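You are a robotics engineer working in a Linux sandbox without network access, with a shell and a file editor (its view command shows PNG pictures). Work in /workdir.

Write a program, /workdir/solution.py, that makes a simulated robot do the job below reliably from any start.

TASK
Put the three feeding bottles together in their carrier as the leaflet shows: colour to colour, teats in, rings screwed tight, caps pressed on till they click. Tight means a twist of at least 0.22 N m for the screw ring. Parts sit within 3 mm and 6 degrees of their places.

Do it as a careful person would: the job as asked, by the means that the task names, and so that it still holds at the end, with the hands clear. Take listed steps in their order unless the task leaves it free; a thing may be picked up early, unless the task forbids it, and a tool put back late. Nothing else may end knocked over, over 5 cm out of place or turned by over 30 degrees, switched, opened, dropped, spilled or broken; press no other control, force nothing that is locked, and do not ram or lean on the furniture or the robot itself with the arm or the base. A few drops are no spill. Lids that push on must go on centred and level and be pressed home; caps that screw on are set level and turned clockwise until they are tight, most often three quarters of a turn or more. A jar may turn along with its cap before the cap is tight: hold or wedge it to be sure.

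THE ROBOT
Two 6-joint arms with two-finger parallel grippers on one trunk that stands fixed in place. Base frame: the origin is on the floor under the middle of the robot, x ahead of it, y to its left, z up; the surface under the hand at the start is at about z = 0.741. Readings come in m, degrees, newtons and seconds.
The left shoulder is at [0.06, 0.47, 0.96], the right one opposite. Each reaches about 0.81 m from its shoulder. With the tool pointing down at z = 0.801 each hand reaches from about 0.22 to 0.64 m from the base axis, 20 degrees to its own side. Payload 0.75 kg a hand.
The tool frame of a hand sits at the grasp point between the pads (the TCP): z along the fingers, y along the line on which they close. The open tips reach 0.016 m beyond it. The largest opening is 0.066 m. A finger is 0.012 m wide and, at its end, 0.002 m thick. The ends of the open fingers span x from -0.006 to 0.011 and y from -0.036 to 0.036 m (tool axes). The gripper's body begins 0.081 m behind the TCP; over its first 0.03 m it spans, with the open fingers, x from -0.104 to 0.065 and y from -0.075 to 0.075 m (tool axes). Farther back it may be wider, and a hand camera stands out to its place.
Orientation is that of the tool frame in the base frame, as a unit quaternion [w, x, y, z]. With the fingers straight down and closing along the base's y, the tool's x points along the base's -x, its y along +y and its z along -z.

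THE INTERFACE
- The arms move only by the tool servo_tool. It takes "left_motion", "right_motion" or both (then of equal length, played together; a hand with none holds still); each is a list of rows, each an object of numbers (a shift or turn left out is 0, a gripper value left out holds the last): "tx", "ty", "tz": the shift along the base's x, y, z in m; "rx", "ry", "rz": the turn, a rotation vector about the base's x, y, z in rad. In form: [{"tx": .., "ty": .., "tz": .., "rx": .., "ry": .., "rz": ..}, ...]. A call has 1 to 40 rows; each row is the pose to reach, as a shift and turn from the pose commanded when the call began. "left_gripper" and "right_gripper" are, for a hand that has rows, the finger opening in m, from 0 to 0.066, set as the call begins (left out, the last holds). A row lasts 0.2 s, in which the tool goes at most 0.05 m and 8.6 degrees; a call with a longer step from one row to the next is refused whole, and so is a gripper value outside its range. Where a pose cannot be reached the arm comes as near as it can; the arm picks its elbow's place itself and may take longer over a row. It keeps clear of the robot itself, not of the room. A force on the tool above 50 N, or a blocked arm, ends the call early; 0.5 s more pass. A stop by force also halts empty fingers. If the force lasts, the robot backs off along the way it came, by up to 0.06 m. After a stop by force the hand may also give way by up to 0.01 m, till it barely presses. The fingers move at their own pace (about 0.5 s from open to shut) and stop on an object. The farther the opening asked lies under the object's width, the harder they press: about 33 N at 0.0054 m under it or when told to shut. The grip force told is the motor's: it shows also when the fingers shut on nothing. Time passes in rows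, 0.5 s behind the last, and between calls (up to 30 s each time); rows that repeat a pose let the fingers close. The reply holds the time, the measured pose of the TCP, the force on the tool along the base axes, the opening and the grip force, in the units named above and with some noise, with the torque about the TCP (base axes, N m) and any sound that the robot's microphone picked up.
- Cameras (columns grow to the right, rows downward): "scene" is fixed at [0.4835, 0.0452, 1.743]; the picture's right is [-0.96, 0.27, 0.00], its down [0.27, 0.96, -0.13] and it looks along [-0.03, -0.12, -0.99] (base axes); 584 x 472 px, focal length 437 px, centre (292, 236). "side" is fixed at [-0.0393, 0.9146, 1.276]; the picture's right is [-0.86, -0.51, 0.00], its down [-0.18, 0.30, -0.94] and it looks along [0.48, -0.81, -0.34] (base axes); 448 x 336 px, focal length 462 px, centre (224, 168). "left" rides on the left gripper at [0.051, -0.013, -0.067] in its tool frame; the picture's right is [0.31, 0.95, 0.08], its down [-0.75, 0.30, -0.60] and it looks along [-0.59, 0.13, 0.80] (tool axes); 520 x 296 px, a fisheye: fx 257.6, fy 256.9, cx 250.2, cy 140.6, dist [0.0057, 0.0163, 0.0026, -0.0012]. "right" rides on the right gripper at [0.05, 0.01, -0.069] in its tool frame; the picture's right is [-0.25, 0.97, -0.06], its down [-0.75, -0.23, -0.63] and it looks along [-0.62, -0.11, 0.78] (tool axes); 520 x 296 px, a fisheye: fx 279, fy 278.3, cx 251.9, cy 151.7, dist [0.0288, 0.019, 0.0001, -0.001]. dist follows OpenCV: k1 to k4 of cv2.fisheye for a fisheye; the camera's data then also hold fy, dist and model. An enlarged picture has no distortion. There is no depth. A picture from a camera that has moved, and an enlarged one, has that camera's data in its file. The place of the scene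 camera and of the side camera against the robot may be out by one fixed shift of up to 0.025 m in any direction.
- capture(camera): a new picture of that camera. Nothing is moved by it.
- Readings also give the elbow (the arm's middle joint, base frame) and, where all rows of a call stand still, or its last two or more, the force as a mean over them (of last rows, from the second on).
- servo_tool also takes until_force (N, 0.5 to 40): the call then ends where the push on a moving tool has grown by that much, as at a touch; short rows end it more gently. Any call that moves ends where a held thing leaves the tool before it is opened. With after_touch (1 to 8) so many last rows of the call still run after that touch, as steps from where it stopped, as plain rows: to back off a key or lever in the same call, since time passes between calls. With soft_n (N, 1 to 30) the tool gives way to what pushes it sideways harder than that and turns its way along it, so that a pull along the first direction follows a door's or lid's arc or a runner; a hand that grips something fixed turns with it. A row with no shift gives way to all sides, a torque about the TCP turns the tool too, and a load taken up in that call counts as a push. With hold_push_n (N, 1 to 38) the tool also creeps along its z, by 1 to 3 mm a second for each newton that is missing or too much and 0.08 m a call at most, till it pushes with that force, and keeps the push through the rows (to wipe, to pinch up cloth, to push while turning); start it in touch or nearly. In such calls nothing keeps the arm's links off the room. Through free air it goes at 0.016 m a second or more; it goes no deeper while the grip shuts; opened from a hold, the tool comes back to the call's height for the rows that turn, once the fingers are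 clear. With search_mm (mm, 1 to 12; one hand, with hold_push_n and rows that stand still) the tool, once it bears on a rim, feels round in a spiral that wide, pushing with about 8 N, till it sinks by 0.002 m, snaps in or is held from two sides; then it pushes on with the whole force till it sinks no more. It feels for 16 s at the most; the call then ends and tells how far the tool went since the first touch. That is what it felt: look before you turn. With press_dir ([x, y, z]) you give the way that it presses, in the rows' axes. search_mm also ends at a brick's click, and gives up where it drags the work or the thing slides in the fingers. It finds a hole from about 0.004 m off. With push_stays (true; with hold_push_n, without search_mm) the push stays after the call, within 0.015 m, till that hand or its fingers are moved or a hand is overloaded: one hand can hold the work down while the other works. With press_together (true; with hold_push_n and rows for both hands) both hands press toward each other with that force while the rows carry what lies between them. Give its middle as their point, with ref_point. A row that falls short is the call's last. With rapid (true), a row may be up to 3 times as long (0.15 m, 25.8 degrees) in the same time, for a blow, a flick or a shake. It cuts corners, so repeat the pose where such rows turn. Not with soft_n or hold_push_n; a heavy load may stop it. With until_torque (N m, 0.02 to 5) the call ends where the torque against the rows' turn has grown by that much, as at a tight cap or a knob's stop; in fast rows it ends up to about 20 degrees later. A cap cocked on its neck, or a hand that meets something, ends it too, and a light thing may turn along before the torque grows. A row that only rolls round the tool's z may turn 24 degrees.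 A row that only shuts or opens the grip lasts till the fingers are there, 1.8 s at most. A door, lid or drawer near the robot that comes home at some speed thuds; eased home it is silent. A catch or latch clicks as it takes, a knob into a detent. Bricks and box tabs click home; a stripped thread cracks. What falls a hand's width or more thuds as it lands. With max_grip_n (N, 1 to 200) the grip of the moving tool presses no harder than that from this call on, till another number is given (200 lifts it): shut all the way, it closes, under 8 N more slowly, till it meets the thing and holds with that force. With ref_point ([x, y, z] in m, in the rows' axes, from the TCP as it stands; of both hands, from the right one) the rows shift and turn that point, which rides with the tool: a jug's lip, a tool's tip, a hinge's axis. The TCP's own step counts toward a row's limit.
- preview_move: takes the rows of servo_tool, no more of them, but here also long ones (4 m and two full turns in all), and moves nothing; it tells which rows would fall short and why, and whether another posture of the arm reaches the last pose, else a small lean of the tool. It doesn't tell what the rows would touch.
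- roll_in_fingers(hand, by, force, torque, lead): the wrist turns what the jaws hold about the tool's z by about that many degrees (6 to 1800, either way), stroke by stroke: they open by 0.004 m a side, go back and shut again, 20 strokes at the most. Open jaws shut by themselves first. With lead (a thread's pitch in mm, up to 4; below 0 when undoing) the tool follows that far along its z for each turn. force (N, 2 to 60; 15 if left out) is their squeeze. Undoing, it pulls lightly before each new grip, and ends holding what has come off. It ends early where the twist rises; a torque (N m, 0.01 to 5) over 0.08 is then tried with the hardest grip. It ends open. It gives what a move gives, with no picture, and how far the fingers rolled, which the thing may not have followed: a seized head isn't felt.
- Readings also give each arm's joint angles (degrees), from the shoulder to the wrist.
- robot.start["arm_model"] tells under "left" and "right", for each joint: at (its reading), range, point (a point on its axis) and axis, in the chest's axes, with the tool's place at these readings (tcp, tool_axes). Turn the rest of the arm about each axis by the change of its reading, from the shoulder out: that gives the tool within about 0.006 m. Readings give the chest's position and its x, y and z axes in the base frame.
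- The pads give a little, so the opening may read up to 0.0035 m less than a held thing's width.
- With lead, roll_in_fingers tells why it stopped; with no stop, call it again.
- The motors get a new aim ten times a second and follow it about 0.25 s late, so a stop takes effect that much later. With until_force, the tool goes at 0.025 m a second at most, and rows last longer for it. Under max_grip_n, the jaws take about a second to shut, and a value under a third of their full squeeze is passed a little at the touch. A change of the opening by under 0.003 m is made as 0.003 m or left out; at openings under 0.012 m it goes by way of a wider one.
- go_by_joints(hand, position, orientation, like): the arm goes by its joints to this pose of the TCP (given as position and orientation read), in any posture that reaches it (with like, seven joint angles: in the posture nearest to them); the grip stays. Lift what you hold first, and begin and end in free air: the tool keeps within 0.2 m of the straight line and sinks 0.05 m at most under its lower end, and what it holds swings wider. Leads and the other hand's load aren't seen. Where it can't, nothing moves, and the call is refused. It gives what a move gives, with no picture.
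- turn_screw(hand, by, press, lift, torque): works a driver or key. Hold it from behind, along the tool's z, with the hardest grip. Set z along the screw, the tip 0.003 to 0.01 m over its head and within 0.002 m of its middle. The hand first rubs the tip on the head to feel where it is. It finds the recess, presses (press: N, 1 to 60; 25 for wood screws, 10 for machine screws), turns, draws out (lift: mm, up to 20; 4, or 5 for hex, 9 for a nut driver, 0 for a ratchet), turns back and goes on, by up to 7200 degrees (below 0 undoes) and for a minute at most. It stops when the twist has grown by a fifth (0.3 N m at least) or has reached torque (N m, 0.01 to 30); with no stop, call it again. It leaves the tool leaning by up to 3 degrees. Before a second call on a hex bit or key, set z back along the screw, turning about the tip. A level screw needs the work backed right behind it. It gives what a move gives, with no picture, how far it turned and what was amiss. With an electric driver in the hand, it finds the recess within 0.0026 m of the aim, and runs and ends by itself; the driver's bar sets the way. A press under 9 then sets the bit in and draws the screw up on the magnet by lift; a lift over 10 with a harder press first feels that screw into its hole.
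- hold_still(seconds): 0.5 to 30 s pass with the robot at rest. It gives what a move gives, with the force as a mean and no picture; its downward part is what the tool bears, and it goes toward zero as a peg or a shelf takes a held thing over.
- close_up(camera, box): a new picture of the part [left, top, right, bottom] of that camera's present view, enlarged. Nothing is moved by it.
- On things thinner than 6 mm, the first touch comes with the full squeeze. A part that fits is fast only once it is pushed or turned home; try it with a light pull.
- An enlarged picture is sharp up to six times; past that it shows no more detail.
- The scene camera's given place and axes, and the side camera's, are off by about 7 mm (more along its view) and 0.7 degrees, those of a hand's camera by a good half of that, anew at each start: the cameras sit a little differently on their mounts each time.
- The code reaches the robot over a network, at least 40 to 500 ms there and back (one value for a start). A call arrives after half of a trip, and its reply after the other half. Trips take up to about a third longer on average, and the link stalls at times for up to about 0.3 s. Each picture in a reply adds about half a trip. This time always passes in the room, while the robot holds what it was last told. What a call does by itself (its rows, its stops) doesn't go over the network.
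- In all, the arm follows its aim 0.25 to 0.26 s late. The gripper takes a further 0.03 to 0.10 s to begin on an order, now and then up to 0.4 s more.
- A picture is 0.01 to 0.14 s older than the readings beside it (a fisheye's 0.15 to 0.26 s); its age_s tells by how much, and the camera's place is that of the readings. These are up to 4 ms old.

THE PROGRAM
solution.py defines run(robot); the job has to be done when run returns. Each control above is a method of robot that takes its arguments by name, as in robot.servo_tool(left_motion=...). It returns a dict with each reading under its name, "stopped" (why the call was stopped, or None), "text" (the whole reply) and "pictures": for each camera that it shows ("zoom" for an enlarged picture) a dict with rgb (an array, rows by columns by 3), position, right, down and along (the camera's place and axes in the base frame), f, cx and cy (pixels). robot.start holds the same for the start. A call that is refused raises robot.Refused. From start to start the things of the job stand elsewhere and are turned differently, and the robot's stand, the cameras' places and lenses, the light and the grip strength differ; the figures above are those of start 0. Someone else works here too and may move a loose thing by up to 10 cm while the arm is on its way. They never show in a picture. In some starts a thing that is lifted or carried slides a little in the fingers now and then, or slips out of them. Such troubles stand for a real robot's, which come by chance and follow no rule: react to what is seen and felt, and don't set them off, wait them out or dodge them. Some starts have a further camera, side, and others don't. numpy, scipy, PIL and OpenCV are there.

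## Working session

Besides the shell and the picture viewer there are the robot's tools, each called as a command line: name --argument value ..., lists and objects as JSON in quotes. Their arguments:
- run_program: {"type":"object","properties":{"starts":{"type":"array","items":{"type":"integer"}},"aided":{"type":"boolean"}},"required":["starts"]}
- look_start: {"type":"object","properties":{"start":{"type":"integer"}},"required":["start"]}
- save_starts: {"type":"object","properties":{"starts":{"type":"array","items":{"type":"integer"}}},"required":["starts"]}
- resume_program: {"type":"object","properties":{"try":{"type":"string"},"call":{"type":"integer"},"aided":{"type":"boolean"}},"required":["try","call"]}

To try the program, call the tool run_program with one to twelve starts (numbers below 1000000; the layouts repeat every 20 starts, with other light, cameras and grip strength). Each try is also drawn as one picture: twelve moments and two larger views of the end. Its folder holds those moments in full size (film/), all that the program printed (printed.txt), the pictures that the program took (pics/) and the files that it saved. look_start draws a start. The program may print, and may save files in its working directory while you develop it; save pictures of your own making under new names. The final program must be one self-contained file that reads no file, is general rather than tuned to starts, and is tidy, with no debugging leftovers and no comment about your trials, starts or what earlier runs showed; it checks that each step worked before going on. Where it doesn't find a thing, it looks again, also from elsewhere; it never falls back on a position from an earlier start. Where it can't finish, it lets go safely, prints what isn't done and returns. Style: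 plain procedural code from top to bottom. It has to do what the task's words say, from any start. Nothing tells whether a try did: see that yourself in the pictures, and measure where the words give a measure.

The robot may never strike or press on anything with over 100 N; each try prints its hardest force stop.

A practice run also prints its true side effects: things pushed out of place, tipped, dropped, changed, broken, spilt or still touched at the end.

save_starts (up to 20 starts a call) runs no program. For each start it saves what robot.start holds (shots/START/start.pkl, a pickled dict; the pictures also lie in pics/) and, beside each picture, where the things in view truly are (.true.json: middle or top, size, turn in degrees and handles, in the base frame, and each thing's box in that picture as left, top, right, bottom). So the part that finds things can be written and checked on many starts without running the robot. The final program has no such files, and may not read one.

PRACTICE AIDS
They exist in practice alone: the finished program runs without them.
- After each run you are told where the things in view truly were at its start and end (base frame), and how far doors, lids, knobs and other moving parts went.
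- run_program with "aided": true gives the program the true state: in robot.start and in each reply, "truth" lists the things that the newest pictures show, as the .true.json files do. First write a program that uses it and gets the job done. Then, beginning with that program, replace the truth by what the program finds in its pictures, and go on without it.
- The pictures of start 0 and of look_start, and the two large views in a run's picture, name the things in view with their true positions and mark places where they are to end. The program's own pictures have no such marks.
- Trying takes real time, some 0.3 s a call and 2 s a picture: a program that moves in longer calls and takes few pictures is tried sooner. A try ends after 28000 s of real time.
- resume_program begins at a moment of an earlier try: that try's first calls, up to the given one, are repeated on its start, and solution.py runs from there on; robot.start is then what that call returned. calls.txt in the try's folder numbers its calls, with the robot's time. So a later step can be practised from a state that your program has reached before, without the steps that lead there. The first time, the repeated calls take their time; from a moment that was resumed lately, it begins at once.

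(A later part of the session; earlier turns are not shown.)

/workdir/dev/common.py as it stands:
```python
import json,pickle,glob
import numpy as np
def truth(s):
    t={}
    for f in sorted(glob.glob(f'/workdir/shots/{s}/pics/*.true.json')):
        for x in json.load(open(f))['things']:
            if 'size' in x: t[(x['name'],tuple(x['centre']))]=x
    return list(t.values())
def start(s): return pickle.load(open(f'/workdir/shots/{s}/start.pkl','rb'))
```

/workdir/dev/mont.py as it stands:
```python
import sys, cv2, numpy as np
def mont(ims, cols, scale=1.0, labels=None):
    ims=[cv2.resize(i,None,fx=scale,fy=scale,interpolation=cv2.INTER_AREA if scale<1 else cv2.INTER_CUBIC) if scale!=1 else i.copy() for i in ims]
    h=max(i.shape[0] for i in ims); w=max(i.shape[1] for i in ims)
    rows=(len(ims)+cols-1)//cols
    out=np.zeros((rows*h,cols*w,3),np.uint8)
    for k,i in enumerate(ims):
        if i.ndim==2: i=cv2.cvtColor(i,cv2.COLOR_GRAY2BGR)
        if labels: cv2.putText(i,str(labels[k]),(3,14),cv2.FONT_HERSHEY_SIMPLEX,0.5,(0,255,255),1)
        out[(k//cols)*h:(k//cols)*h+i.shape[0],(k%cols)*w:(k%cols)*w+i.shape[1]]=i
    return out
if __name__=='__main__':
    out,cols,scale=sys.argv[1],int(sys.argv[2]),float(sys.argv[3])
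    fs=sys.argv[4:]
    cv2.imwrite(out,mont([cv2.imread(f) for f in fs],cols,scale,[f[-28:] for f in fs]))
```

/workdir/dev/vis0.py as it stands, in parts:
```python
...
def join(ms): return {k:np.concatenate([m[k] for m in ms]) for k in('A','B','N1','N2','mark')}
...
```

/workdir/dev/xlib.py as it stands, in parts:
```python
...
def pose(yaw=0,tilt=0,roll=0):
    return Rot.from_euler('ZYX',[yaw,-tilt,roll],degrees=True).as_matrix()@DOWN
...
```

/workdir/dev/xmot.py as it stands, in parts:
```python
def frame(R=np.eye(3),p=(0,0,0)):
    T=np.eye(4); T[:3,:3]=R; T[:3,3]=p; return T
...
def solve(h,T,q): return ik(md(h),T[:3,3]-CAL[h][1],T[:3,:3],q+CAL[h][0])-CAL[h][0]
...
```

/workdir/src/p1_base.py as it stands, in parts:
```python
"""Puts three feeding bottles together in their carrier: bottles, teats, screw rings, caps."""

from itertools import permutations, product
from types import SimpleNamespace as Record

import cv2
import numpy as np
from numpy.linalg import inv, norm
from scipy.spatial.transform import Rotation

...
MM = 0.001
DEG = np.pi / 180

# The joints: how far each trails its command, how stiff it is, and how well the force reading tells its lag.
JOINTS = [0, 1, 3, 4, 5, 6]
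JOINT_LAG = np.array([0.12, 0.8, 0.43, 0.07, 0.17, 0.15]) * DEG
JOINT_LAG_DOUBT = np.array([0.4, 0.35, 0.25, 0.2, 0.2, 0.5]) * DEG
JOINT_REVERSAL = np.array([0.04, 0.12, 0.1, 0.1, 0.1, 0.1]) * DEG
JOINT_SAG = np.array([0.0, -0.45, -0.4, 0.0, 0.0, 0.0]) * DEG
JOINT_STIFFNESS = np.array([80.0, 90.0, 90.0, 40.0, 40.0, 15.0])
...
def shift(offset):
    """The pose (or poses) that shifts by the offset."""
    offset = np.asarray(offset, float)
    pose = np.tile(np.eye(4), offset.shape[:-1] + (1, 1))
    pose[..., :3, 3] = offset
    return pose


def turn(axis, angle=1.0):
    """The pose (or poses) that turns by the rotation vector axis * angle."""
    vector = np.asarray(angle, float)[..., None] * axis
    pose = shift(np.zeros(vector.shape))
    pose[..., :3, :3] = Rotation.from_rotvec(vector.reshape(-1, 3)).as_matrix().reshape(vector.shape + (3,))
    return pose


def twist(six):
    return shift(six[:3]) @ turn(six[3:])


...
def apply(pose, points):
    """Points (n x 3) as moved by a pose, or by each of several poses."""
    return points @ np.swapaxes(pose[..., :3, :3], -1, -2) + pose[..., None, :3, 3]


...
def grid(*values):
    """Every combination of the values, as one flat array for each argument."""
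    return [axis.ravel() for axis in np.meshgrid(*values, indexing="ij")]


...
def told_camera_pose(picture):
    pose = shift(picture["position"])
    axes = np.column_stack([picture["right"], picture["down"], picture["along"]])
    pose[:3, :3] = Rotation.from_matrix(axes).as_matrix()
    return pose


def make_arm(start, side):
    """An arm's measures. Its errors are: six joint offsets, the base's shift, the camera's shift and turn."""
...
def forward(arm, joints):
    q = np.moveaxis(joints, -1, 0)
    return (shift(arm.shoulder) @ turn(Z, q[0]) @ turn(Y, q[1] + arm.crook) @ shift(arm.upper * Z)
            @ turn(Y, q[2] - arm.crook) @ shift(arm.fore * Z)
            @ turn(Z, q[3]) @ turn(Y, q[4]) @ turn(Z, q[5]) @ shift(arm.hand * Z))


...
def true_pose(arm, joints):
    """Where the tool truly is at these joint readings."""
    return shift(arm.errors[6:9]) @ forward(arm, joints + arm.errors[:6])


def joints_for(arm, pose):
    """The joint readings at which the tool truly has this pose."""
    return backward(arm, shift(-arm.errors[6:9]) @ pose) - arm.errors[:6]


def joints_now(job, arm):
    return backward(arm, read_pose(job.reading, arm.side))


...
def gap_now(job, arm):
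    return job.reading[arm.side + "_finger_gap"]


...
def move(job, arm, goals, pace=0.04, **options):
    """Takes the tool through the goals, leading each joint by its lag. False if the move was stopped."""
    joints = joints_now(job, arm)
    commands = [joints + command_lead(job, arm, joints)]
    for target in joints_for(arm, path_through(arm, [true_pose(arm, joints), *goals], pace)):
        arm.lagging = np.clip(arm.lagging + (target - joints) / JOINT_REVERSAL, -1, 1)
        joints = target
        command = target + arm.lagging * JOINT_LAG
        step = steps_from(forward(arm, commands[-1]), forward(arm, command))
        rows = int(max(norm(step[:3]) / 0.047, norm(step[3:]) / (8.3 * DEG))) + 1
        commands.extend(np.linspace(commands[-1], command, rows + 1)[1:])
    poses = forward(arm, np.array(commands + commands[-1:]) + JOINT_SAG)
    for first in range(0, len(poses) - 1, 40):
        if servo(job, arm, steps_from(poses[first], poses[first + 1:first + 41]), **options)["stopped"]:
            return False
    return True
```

```bash
cd /workdir && python3 - <<'E'
s=open('src/p1_base.py').read()
s=s.replace('''"""Puts three feeding bottles together in their carrier: bottles, teats, screw rings, caps."""
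''','''"""Puts three feeding bottles together in their carrier: bottles, teats, screw rings, caps.

Poses are 4 x 4 matrices in the table's frame: the base's axes, with heights counted from the table top.
Where the arms and cameras truly stand in that frame is measured from the pictures.
"""
''')
s=s.replace('''DEG = np.pi / 180

# The joints: how far each trails its command, how stiff it is, and how well the force reading tells its lag.
''','''DEG = np.pi / 180
ROUGH_BASE = -0.741 * Z

# The joints: how far each trails its command, how well the force reading tells that, and its sag per m of reach.
''')
s=s.replace("[0.12, 0.8, 0.43, 0.07, 0.17, 0.15]","[0.14, 0.78, 0.38, 0.13, 0.18, 0.19]")
s=s.replace("[0.0, -0.45, -0.4, 0.0, 0.0, 0.0]","[0.0, -2.4, -0.7, 0.0, 0.0, 0.0]")
s=s.replace("return shift(arm.errors[6:9]) @ forward(","return shift(ROUGH_BASE + arm.errors[6:9]) @ forward(")
s=s.replace("shift(-arm.errors[6:9]) @ pose)","shift(-ROUGH_BASE - arm.errors[6:9]) @ pose)")
s=s.replace('''    poses = forward(arm, np.array(commands + commands[-1:]) + JOINT_SAG)
''','''    commands = np.array(commands + commands[-1:])
    wrists = (forward(arm, commands) @ shift(-arm.hand * Z))[:, :2, 3] - arm.shoulder[:2]
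    poses = forward(arm, commands + np.outer(norm(wrists, axis=1), JOINT_SAG))
''')
s=s.replace("return shift(six[:3]) @ turn(six[3:])","return shift(six[..., :3]) @ turn(six[..., 3:])")
open('src/p1_base.py','w').write(s)
E
cat > src/p2_shapes.py <<'E'


# ---------------------------------------------------------------- shapes

COLOURS = ("pink", "blue", "green")
LIGHT = X
TINTS = {"pink": np.array([0, 1.0, -0.09]), "blue": np.array([0, -0.14, -0.99]),
         "green": np.array([0, -0.74, 0.67]), "yellow": np.array([0, 0.14, 0.99]), "white": np.zeros(3)}
POCKET_PITCH = 78.1


def loop(height, half, corner=None, stretch=0.0):
    """Points round a level circle, or round a square (stretched along x) with round corners; given in mm."""
    corner = half if corner is None else corner
    outward = turn(Z, np.arange(3.75, 360, 7.5) * DEG)[:, :3, 0]
    return (np.sign(outward) * [half - corner + stretch, half - corner, 0] + corner * outward + height * Z) * MM


def make_shape(profile, contrast, marks=(), stretch=0.0):
    """A body from its loops, bottom to top. A contrast tells how much lighter and how much more of its own
    colour the inside of an edge is; a mark is a further loop that shows, with its contrast and any other tint."""
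    here = np.array([loop(*row, stretch=stretch) for row in profile])
    there = np.roll(here, -1, 1)
    walls = np.cross(there[1:] - here[:-1], here[1:] - there[:-1])
    lid = np.broadcast_to(Z, here[:1].shape)
    faces = np.concatenate([-lid, walls, lid])
    starts, ends, lefts, rights = (np.concatenate(pair).reshape(-1, 3) for pair in (
        (here, here[:-1]), (there, here[1:]), (faces[1:], np.roll(walls, 1, 1)), (faces[:-1], walls)))
    heights, halves, corners = np.array([(row[0], row[1], row[-1]) for row in profile]).T * MM
    return Record(heights=heights, halves=halves, corners=corners, stretch=stretch * MM, height=heights[-1],
                  radius=norm(starts[:, :2], axis=1).max(), skin=here[:, ::3].reshape(-1, 3),
                  starts=starts, ends=ends, lefts=lefts, rights=rights, contrast=contrast, marks=marks)


SHAPES = {
    "carrier": make_shape(
        [(0, 42.5, 15.4), (34, 42.5, 15.4), (36, 40.5, 13.4)], (0.5, 0), stretch=77.5,
        marks=[(loop(36, half, 0.54 * half) + (place - 1) * POCKET_PITCH * MM * X, (0, 0), sign * TINTS[colour])
               for place, colour in enumerate(COLOURS) for half, sign in ((34, 1.8), (29, -1.8))]),
    "bottle": make_shape(
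        [(0, 23.4, 12.5), (3, 26, 14), (70.6, 26, 14), (76, 24.7, 15), (81, 21.9, 19), (84, 20), (97, 20)], (0.7, 1),
        marks=[(loop(97, 20), (1, 0), 0), (loop(97, 16.9), (-1, 0), 0),
               (loop(30, 26, 14), (0, 1.5), 0), (loop(40, 26, 14), (0, -1.5), 0)]),
    "teat": make_shape(
        [(0, 14.5), (6.9, 15.5), (7, 19.8), (9, 19.8), (9.1, 15.6), (13, 15.6), (19, 14.2), (24, 11.1), (27.5, 5.6),
         (34, 5.6), (37, 6.2), (40.5, 5), (42, 2.5)], (0.6, 1)),
    "ring": make_shape(
        [(0, 25.5), (14, 25.5), (15, 24.3), (15.1, 22), (20, 22), (21, 20.9)], (0.2, 1.3),
        marks=[(loop(21, 16.2), (-1, 0), 0)]),
    "cap": make_shape(
        [(0, 24.9), (19, 24.7), (24, 23.2), (30.5, 20.6), (35, 14.7), (37.6, 7), (38, 2)], (0.7, 1)),
}

# The hand, as convex blocks in the tool's frame; a finger's y counts from its inner face.
FINGER = ConvexHull(MM * np.array([
    (-1.5, 0, 15.5), (8.6, 0, 15.5), (-1.5, 2, 15.5), (8.6, 2, 15.5),
    (-22, 0, -46), (31, 0, -46), (-22, 28, -46), (31, 28, -46),
    (-22, 0, -81), (31, 0, -81), (-22, 42, -81), (31, 42, -81)])).equations
HAND_BOXES = MM * np.array([
    [(35, -30, -85), (70, 30, -55)],
    [(-104, -75, -112), (66, 75, -81)],
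    [(-135, -75, -200), (66, 75, -112)]])


def make_thing(kind, colour, pose):
    return Record(kind=kind, colour=colour, shape=SHAPES[kind], pose=pose)


def point_of(job, thing, height):
    """The point of a thing's axis at this height of its shape."""
    return thing.pose[:3, 3] + job.size * height * thing.pose[:3, 2]


def middle_of(job, thing):
    return point_of(job, thing, thing.shape.height / 2)


def distance_to_thing(job, thing, points):
    """About how far points are outside a thing; below zero inside it."""
    shape = thing.shape
    x, y, z = np.moveaxis(apply(inv(thing.pose), points), -1, 0) / job.size
    corner = np.interp(z, shape.heights, shape.corners)
    flat = np.interp(z, shape.heights, shape.halves) - corner
    sideways = np.hypot(np.maximum(abs(x) - flat - shape.stretch, 0), np.maximum(abs(y) - flat, 0)) - corner
    return job.size * np.maximum(sideways, np.maximum(-z, z - shape.height))


def distance_to_fingers(points, gap):
    """About how far points, in the tool's frame, are outside the fingers."""
    mirrored = np.stack([points[..., 0], abs(points[..., 1]) - gap / 2, points[..., 2]], -1)
    return (mirrored @ FINGER[:, :3].T + FINGER[:, 3]).max(-1)


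# ---------------------------------------------------------------- pictures

def make_view(job, picture, arm=None):
    rgb = picture["rgb"].astype(np.float32) / 255
    view = Record(
        rgb=rgb, lab=cv2.cvtColor(rgb, cv2.COLOR_RGB2Lab), extent=np.array(rgb.shape[1::-1]),
        focus=np.array([picture["f"], picture.get("fy", picture["f"])]),
        centre=np.array([picture["cx"], picture["cy"]]) - 0.5, bend=picture.get("dist"),
        told=told_camera_pose(picture), arm=arm, slack=np.zeros(6), sightings=[])
    if arm:
        view.joints, view.gap = joints_now(job, arm), gap_now(job, arm)
    view.pose = camera_pose(job, view)
    return view


def camera_in_tool(arm):
    return arm.mount @ twist(arm.errors[9:])


def camera_pose(job, view):
    if view.arm:
        return true_pose(view.arm, view.joints) @ camera_in_tool(view.arm) @ twist(view.slack)
    return shift(ROUGH_BASE + job.scene_errors[:3] + view.told[:3, 3]) @ turn(job.scene_errors[3:]) \
        @ shift(-view.told[:3, 3]) @ view.told


def hand_view(job, arm):
    return make_view(job, job.robot.capture(camera=arm.side)["pictures"][arm.side], arm)


def pixels(view, points, pose=np.eye(4)):
    """Where points, moved by the pose or by each of several poses, lie in the picture."""
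    local = apply(inv(view.pose) @ pose, points)
    if view.bend is None:
        gain = 1 / local[..., 2]
    else:
        aside = np.hypot(local[..., 0], local[..., 1]) + 1e-12
        angle = np.arctan2(aside, local[..., 2])
        gain = angle * np.polyval([*view.bend[::-1], 1], np.minimum(angle ** 2, 2.5)) / aside
    return view.centre + view.focus * gain[..., None] * local[..., :2]


def in_picture(view, spots):
    return ((spots > 3) & (spots < view.extent - 4)).all(-1)


def sample(image, spots):
    """An image's values at rows of pixel positions."""
    return cv2.remap(image, spots.astype(np.float32), None, cv2.INTER_LINEAR, borderMode=cv2.BORDER_REPLICATE)


def in_sight(job, view, points, things):
    """Which points the picture shows, not hidden by the things or by the fingers."""
    seen = in_picture(view, pixels(view, points))
    lengths = norm(view.pose[:3, 3] - points, axis=1)
    rays = (view.pose[:3, 3] - points) / lengths[:, None]
    for thing in things:
        reach = job.size * np.hypot(thing.shape.radius, thing.shape.height / 2)
        towards = middle_of(job, thing) - points
        along = (towards * rays).sum(1)
        near = seen & (along > -reach) & ((towards ** 2).sum(1) - along ** 2 < reach ** 2)
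        if near.any():
            way = np.geomspace(np.maximum(along[near] - reach, 1.5 * MM), along[near] + reach + 2 * MM, 24)
            seen[near] = (distance_to_thing(job, thing, points[near] + way[..., None] * rays[near]) > -0.7 * MM).all(0)
    if view.arm:
        probes = view.pose[:3, 3] - np.linspace(0.03, 0.11, 14)[:, None, None] * rays[seen]
        probes = apply(camera_in_tool(view.arm) @ inv(view.pose), probes)
        before = np.linspace(0.03, 0.11, 14)[:, None] < lengths[seen]
        seen[seen] = ~(before & (distance_to_fingers(probes, view.gap) < 2 * MM)).any(0)
    return seen


def outline(job, view, thing, things, count=100):
    """Evenly spread points of the edges that a thing shows, with the direction to their inside in the picture."""
    shape = thing.shape
    towards = (inv(thing.pose) @ view.pose)[:3, 3] / job.size - shape.starts
    left, right = (towards * shape.lefts).sum(1) > 0, (towards * shape.rights).sum(1) > 0
    pieces = [(shape.starts[left > right], shape.ends[left > right], shape.contrast, 0),
              (shape.ends[right > left], shape.starts[right > left], shape.contrast, 0)]
    pieces += [(points, np.roll(points, -1, 0), contrast, tint) for points, contrast, tint in shape.marks]
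    starts, ends, contrasts = np.concatenate([
        np.broadcast_arrays(first, second, light * LIGHT + own * TINTS[thing.colour] + tint)
        for first, second, (light, own), tint in pieces], 1)
    spans = pixels(view, job.size * ends, thing.pose) - pixels(view, job.size * starts, thing.pose)
    lengths = norm(spans, axis=1) + 1e-9
    places = np.interp((np.arange(count) + 0.5) / count, np.r_[0, np.cumsum(lengths)] / lengths.sum(),
                       np.arange(len(lengths) + 1))
    edge = places.astype(int)
    points = starts[edge] + (places - edge)[:, None] * (ends - starts)[edge]
    seen = in_sight(job, view, apply(thing.pose, job.size * points), things)
    inward = spans[:, ::-1] * [1, -1] / lengths[:, None]
    return Record(thing=thing, points=points[seen], inward=inward[edge[seen]], contrasts=contrasts[edge[seen]],
                  share=seen.mean(), spacing=lengths.sum() / count)
E
sed -i 's/^from scipy.spatial.transform import Rotation/from scipy.spatial import ConvexHull\nfrom scipy.spatial.transform import Rotation/' src/p1_base.py
cat > dev/h.py <<'E'
import sys,pickle,glob,time,os
sys.path.insert(0,'/workdir/dev')
from mont import mont
_src=''.join(open(f).read() for f in sorted(glob.glob('/workdir/src/p*.py'))); open('/tmp/all.py','w').write(_src)
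exec(compile(_src,'/tmp/all.py','exec'))
np.set_printoptions(precision=2,suppress=True,linewidth=220)
KIND={'bottle carrier':'carrier','feeding bottle':'bottle','bottle teat':'teat','screw ring':'ring','teat cap':'cap'}
def load(name): return pickle.load(open(glob.glob('/workdir/runs/'+name)[0]+'/log.pkl','rb'))
def shots(L):
    """(index, camera, picture, last reading)"""
    last=L[0][2]
    for i,(n,kw,r) in enumerate(L):
        if n in('capture','close_up'):
            (cam,pic),=r['pictures'].items(); yield i,cam,pic,last
        elif 'left_position' in r: last=r
def dots(view,sets,k=2,im=None):
    if im is None: im=cv2.resize((view.rgb[...,::-1]*255).astype(np.uint8),None,fx=k,fy=k,interpolation=cv2.INTER_CUBIC)
    for P,col in sets:
        for p in P:
            if abs(p).max()<3000: cv2.circle(im,tuple(int(x) for x in np.round(((p+.5)*k-.5)*16)),18,col,-1,cv2.LINE_AA,4)
    return im
E
cat > dev/t3.py <<'E'
from h import *
ims=[]
for s in (100,103,107):
    L=load('017_start%d'%s); arms={h:make_arm(L[0][2],h) for h in('left','right')}
    job=Record(size=1.0,scene_errors=np.zeros(6))
    for h in arms:
        V=[]
        for i,cam,pic,r in shots(L):
            if cam==h: job.reading=r; V.append(make_view(job,pic,arms[h]))
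        v=V[0]; v.rgb=np.median([x.rgb for x in V],0)**0.6
        g=np.column_stack(grid(np.arange(-1.2,1.2,.015),np.arange(-.7,.7,.015))); a=norm(g,axis=1)+1e-9
        P=apply(v.pose,0.3*np.c_[g/a[:,None]*np.sin(a)[:,None],np.cos(a)])
        ims.append(dots(v,[(pixels(v,P[~in_sight(job,v,P,[])]),(0,0,255))],1.8))
cv2.imwrite('v/a.png',mont(ims,2))
E
python3 dev/t3.py
```

```text
(no output)
```

View /workdir/v/a.png

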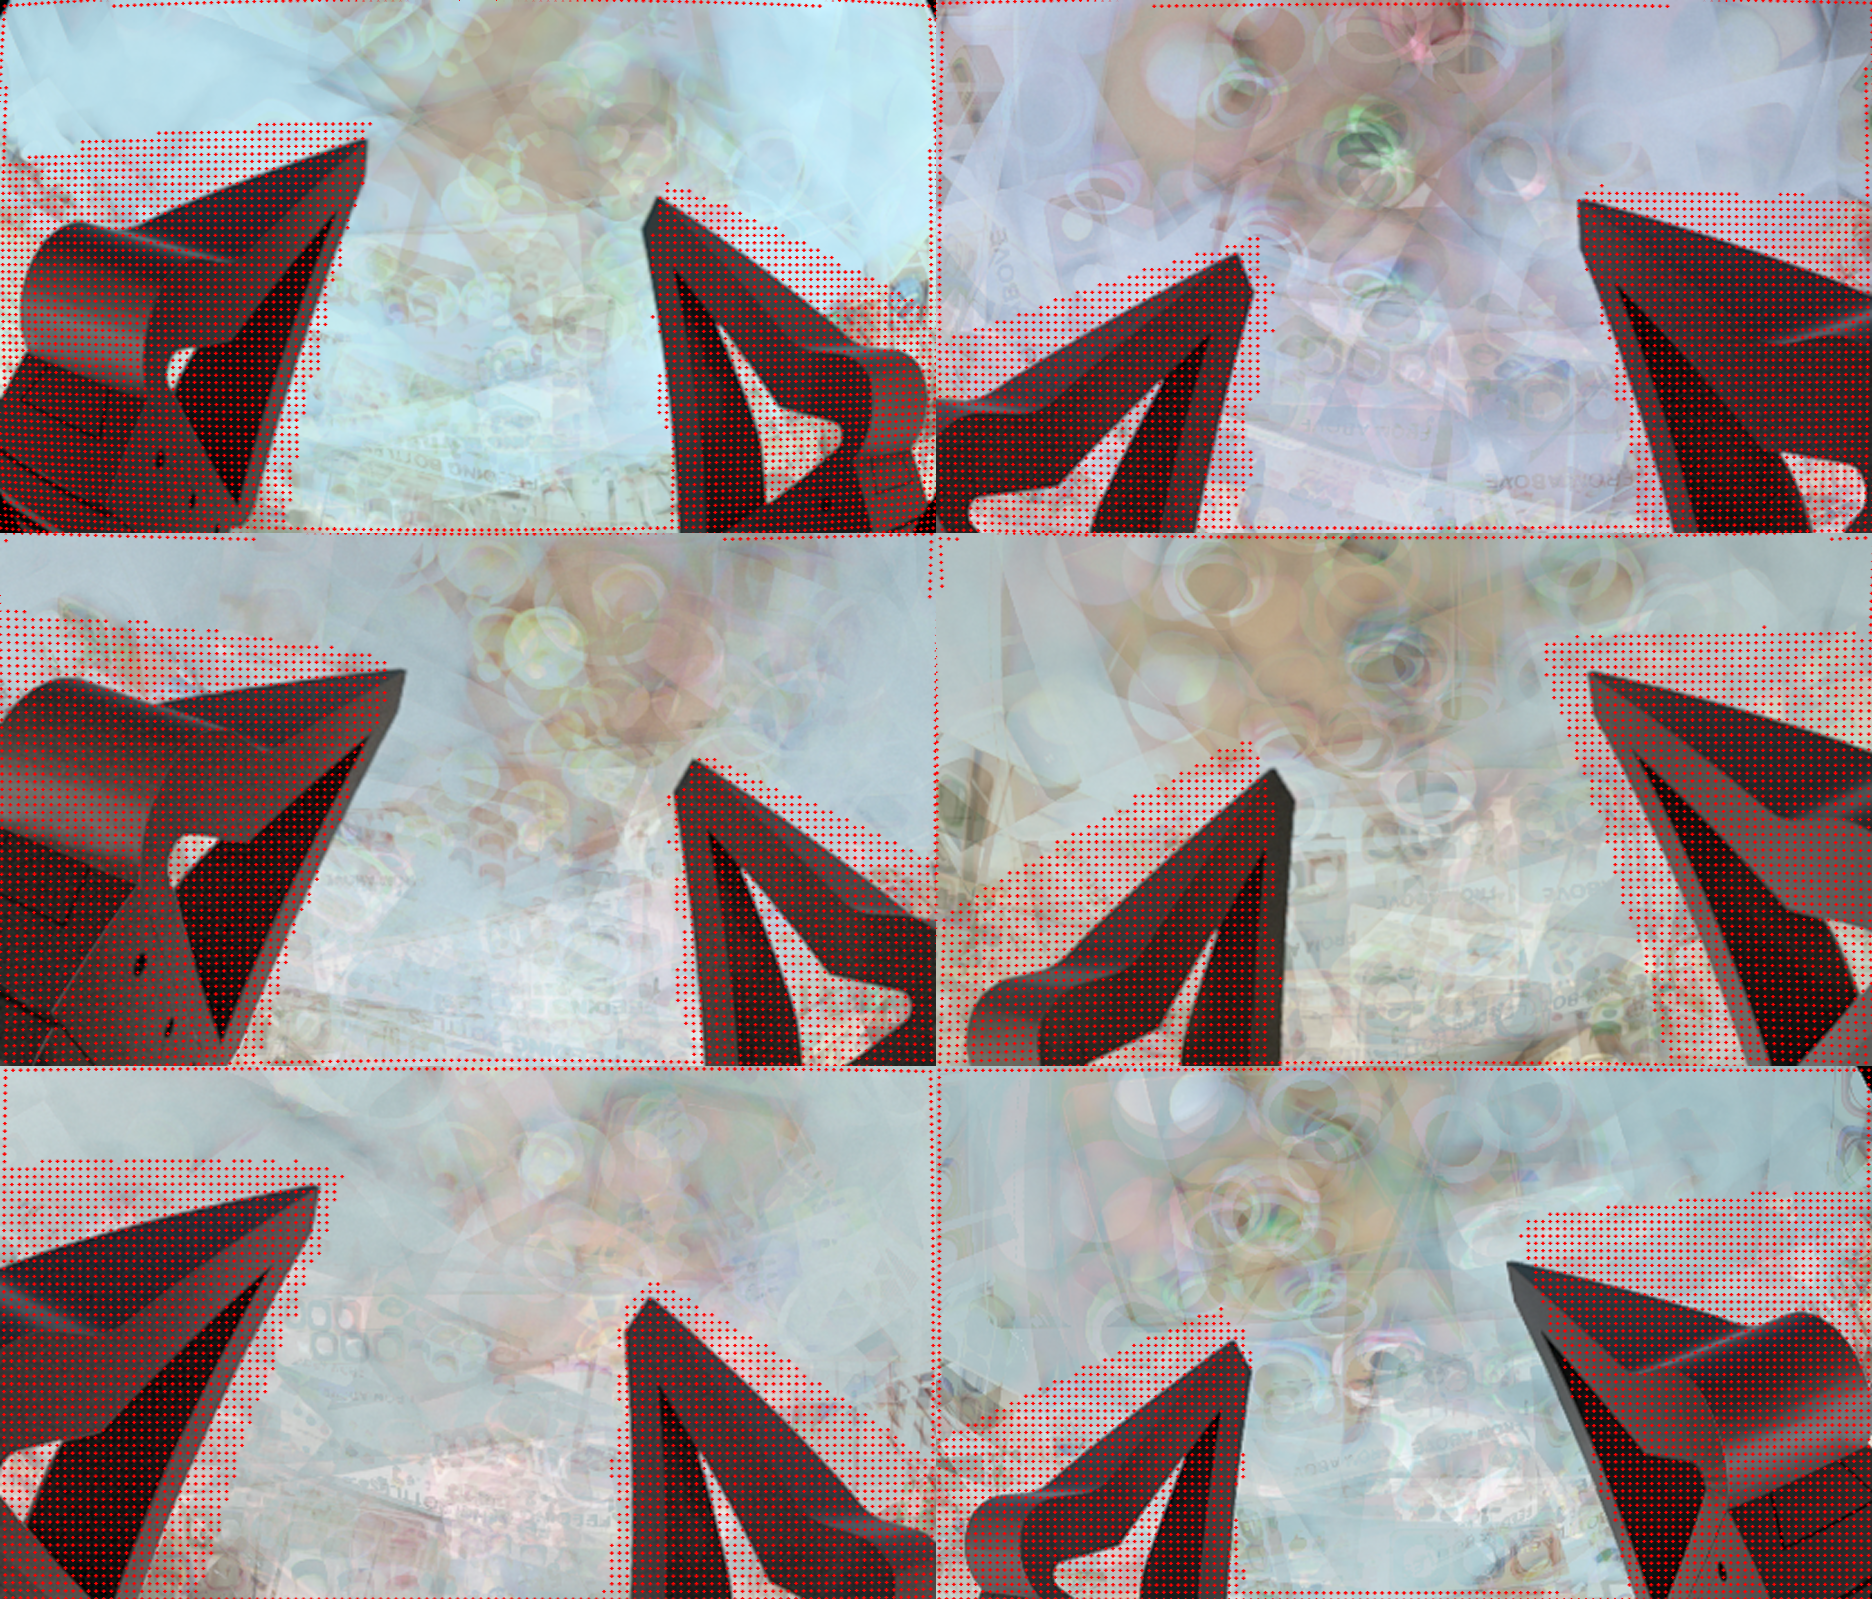

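```bash
cd /workdir && cat > src/p3_fit.py <<'E'


# ---------------------------------------------------------------- fitting shapes to pictures

def edge_strength(steps, contrasts):
    """How much colour steps across an edge look like the contrast expected there."""
    return np.maximum((steps * contrasts).sum(-1) + 0.45 * norm(steps, axis=-1), 0)


def likeness(job, view, line, poses, blurred, width):
    """For each pose, the sum over an outline's points of how clear an edge (0 to 1) lies about there."""
    spots = pixels(view, job.size * line.points, poses)
    steps = sample(blurred, spots + width * line.inward) - sample(blurred, spots - width * line.inward)
    strength = edge_strength(steps, line.contrasts)
    return np.where(in_picture(view, spots), strength / (strength + 15), 0.3).sum(-1)


def find_edges(job, view, line, reach):
    """Notes the picture's edge next to each point of an outline, how clear it is, and how many points lie on one."""
    spots = pixels(view, job.size * line.points, line.thing.pose)
    offsets = np.arange(-reach - 1.5, reach + 1.6, 0.5)
    across = spots[:, None] + offsets[:, None] * line.inward[:, None]
    along = line.inward[:, None, ::-1] * [1, -1]
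    colours = sum(sample(view.lab, across + aside * along) for aside in (-1, 0, 1)) / 3
    steps = colours[:, 4:] + colours[:, 3:-1] - colours[:, 1:-3] - colours[:, :-4]
    strength = edge_strength(steps / 3, line.contrasts[:, None])
    before, here, after, offsets = strength[:, :-2], strength[:, 1:-1], strength[:, 2:], offsets[3:-3]
    peaks = np.where((here > before) & (here >= after), here, 0)
    exact = offsets + (peaks > 0) * (before - after) / np.minimum(before + after - 2 * here, -1e-6) / 4
    best = np.arange(len(spots)), (peaks * np.exp(-(offsets / (0.6 * reach)) ** 2)).argmax(1)
    line.found = spots + exact[best][:, None] * line.inward
    line.clarity = peaks[best] ** 2 / (peaks[best] ** 2 + 9)
    line.support = np.mean(line.clarity * np.exp(-(exact[best] / (2 * edge_doubt(view, line))) ** 2))


def edge_doubt(view, line):
    """By how many pixels a true edge may lie off the shape's outline."""
    return 0.45 + 0.25 * MM * view.focus[0] / norm(line.thing.pose[:3, 3] - view.pose[:3, 3])


def edge_flow(job, view, line, frame):
    """How far an outline's points move inward in the picture for each shift and turn of the thing in a frame."""
    nudged = frame @ twist(1e-5 * np.eye(7, 6)) @ inv(frame) @ line.thing.pose
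    spots = pixels(view, job.size * line.points, nudged)
    return ((spots[:6] - spots[6]) * line.inward).sum(-1).T / 1e-5


def edge_misses(job, view, line, leeway):
    """How far inward the found edges lie from an outline, and what weight each deserves."""
    misses = ((line.found - pixels(view, job.size * line.points, line.thing.pose)) * line.inward).sum(1)
    doubt = edge_doubt(view, line)
    weights = line.clarity / (1 + (misses / (leeway * doubt)) ** 2) ** 2
    return misses, weights * min(line.spacing, 5) / 25 / doubt ** 2


def outlines(job, view, things, count):
    hiding = things + [other for other in job.things if not any(other is thing for thing in things)]
    lines = [outline(job, view, thing, hiding, count * (1 + len(thing.shape.marks) // 3)) for thing in things]
    return [line for line in lines if line.share > 0.12]


def fit(job, view, things, frame, spread):
    """Moves the things together onto their edges in the picture and returns their outlines there.
    The spread's columns are the likely shifts and turns in the frame."""
    starts = [inv(frame) @ thing.pose for thing in things]

    def put(amount):
        for thing, start in zip(things, starts):
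            thing.pose = frame @ twist(spread @ amount) @ start

    lines = outlines(job, view, things, max(16, 48 // len(things)))
    if not lines:
        return []
    flow = np.vstack([edge_flow(job, view, line, frame) for line in lines]) @ spread
    stiffness = flow.T @ flow / len(flow)
    span, best = 1.5 * np.sqrt(np.trace(stiffness)), np.zeros((1, 6))
    while span > 2:
        scatter = np.linalg.cholesky(inv(np.eye(6) / 1.5 + stiffness / span ** 2))
        count = int(np.clip(40 * span, 200, 2000))
        tries = np.vstack([best, job.chance.choice(best, count) + job.chance.normal(size=(count, 6)) @ scatter.T])
        width = np.clip(span / 4, 1.5, 8)
        blurred = cv2.GaussianBlur(view.lab, (0, 0), 0.6 * width)
        motions = frame @ twist(tries @ spread.T) @ inv(frame)
        scores = sum(likeness(job, view, line, motions @ line.thing.pose, blurred, width) for line in lines)
        best = tries[np.argsort(0.002 * (tries ** 2).sum(1) - scores / len(flow))[:8]]
        span = min(span / 2, 12)
    amount = best[0]
    put(amount)
    for reach in (5, 3):
        lines = outlines(job, view, things, 80)
        for line in lines:
            find_edges(job, view, line, reach)
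            line.flow = edge_flow(job, view, line, frame @ twist(spread @ amount)) @ spread
        for leeway in (1.5 * reach, reach, 0.7 * reach):
            matrix, pull = np.eye(6), -amount
            for line in lines:
                misses, weights = edge_misses(job, view, line, leeway)
                matrix += line.flow.T * weights @ line.flow
                pull += line.flow.T * weights @ misses
            amount = amount + np.linalg.solve(matrix, pull)
            put(amount)
    for line in lines:
        find_edges(job, view, line, 3)
    return lines


def fit_thing(job, view, thing, doubts):
    """Fits one thing, given the doubts of its pose (mm and degrees, in the table's axes); returns its support."""
    lines = fit(job, view, [thing], shift(middle_of(job, thing)), np.diag(doubts * np.repeat([MM, DEG], 3)))
    return lines[0].support * min(1, lines[0].share / 0.3) if lines else 0.0
E
cat > src/p4_survey.py <<'E'


# ---------------------------------------------------------------- the table as the scene camera sees it

CELL = 5 * MM
CELLS = np.stack(np.meshgrid(np.arange(0, 1, CELL), np.arange(-1, 1, CELL), [0], indexing="ij"), -1)[:, :, 0]


def smoothed(mask, operation, diameter):
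    disc = cv2.getStructuringElement(cv2.MORPH_ELLIPSE, (int(diameter / CELL) | 1,) * 2)
    return cv2.morphologyEx(mask.astype(np.uint8), operation, disc) > 0


def largest_patch(mask):
    _, labels = cv2.connectedComponents(mask.astype(np.uint8))
    return mask & (labels == np.bincount(labels[mask], minlength=1).argmax())


def map_table(view):
    """Which cells of the table's plane are bare table, which lie behind the leaflet, and which hold something."""
    spots = pixels(view, CELLS)
    rgb = sample(cv2.GaussianBlur(view.rgb, (0, 0), 1), spots) * in_picture(view, spots)[..., None] + 0.02
    dimmest = rgb.min(-1)
    rgb = rgb / np.median(rgb[dimmest >= np.percentile(dimmest, 97.5)], axis=0)
    coolness = np.log(rgb[..., 1] * rgb[..., 2] / rgb[..., 0] ** 2) * (rgb.max(-1) > 0.22)
    bare = largest_patch(smoothed(coolness > 0.45 * np.median(coolness[coolness > 0.2]), cv2.MORPH_OPEN, 0.015))
    leaflet = largest_patch(smoothed(smoothed(rgb.min(-1) > 0.8, cv2.MORPH_CLOSE, 0.01), cv2.MORPH_OPEN, 0.02))
    leaflet = smoothed(binary_fill_holes(smoothed(leaflet, cv2.MORPH_CLOSE, 0.06) & ~bare), cv2.MORPH_OPEN, 0.12)
    top = np.zeros(bare.shape, np.uint8)
    cv2.fillConvexPoly(top, cv2.convexHull(cv2.findNonZero(bare.astype(np.uint8))), 1)
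    top = smoothed((top > 0) & ~leaflet, cv2.MORPH_ERODE, 0.03)
    busy = top & (cv2.morphologyEx(rgb, cv2.MORPH_GRADIENT, np.ones((3, 3))).max(-1) > 0.12)
    return Record(bare=bare, leaflet=leaflet, top=top, busy=busy)
E
sed -i 's/^from scipy.spatial import ConvexHull/from scipy.ndimage import binary_fill_holes\nfrom scipy.spatial import ConvexHull/' src/p1_base.py
cat > dev/t4.py <<'E'
from h import *
from common import start
ims=[]
job=Record(size=1.0,scene_errors=np.zeros(6))
P=[next(shots(load('017_start%d'%s)))[2] for s in (100,101,102,103,104,105,106,107,108,109,110,16)]+[start(s)['pictures']['scene'] for s in (0,3,4,5,6,7,11,12,14)]
for pic in P:
    v=make_view(job,pic); m=map_table(v); im=(sample(v.rgb,pixels(v,CELLS))[...,::-1]*255).astype(np.uint8).copy()
    im[m.busy]=im[m.busy]//2+np.uint8([0,0,127])
    for k,c in((m.bare,(0,255,0)),(m.leaflet,(255,0,255))): cv2.drawContours(im,cv2.findContours(k.astype(np.uint8),cv2.RETR_LIST,1)[0],-1,c,1)
    ims.append(im)
cv2.imwrite('v/a.png',mont(ims,4,1.1))
E
python3 dev/t4.py
```

```text
(no output)
```

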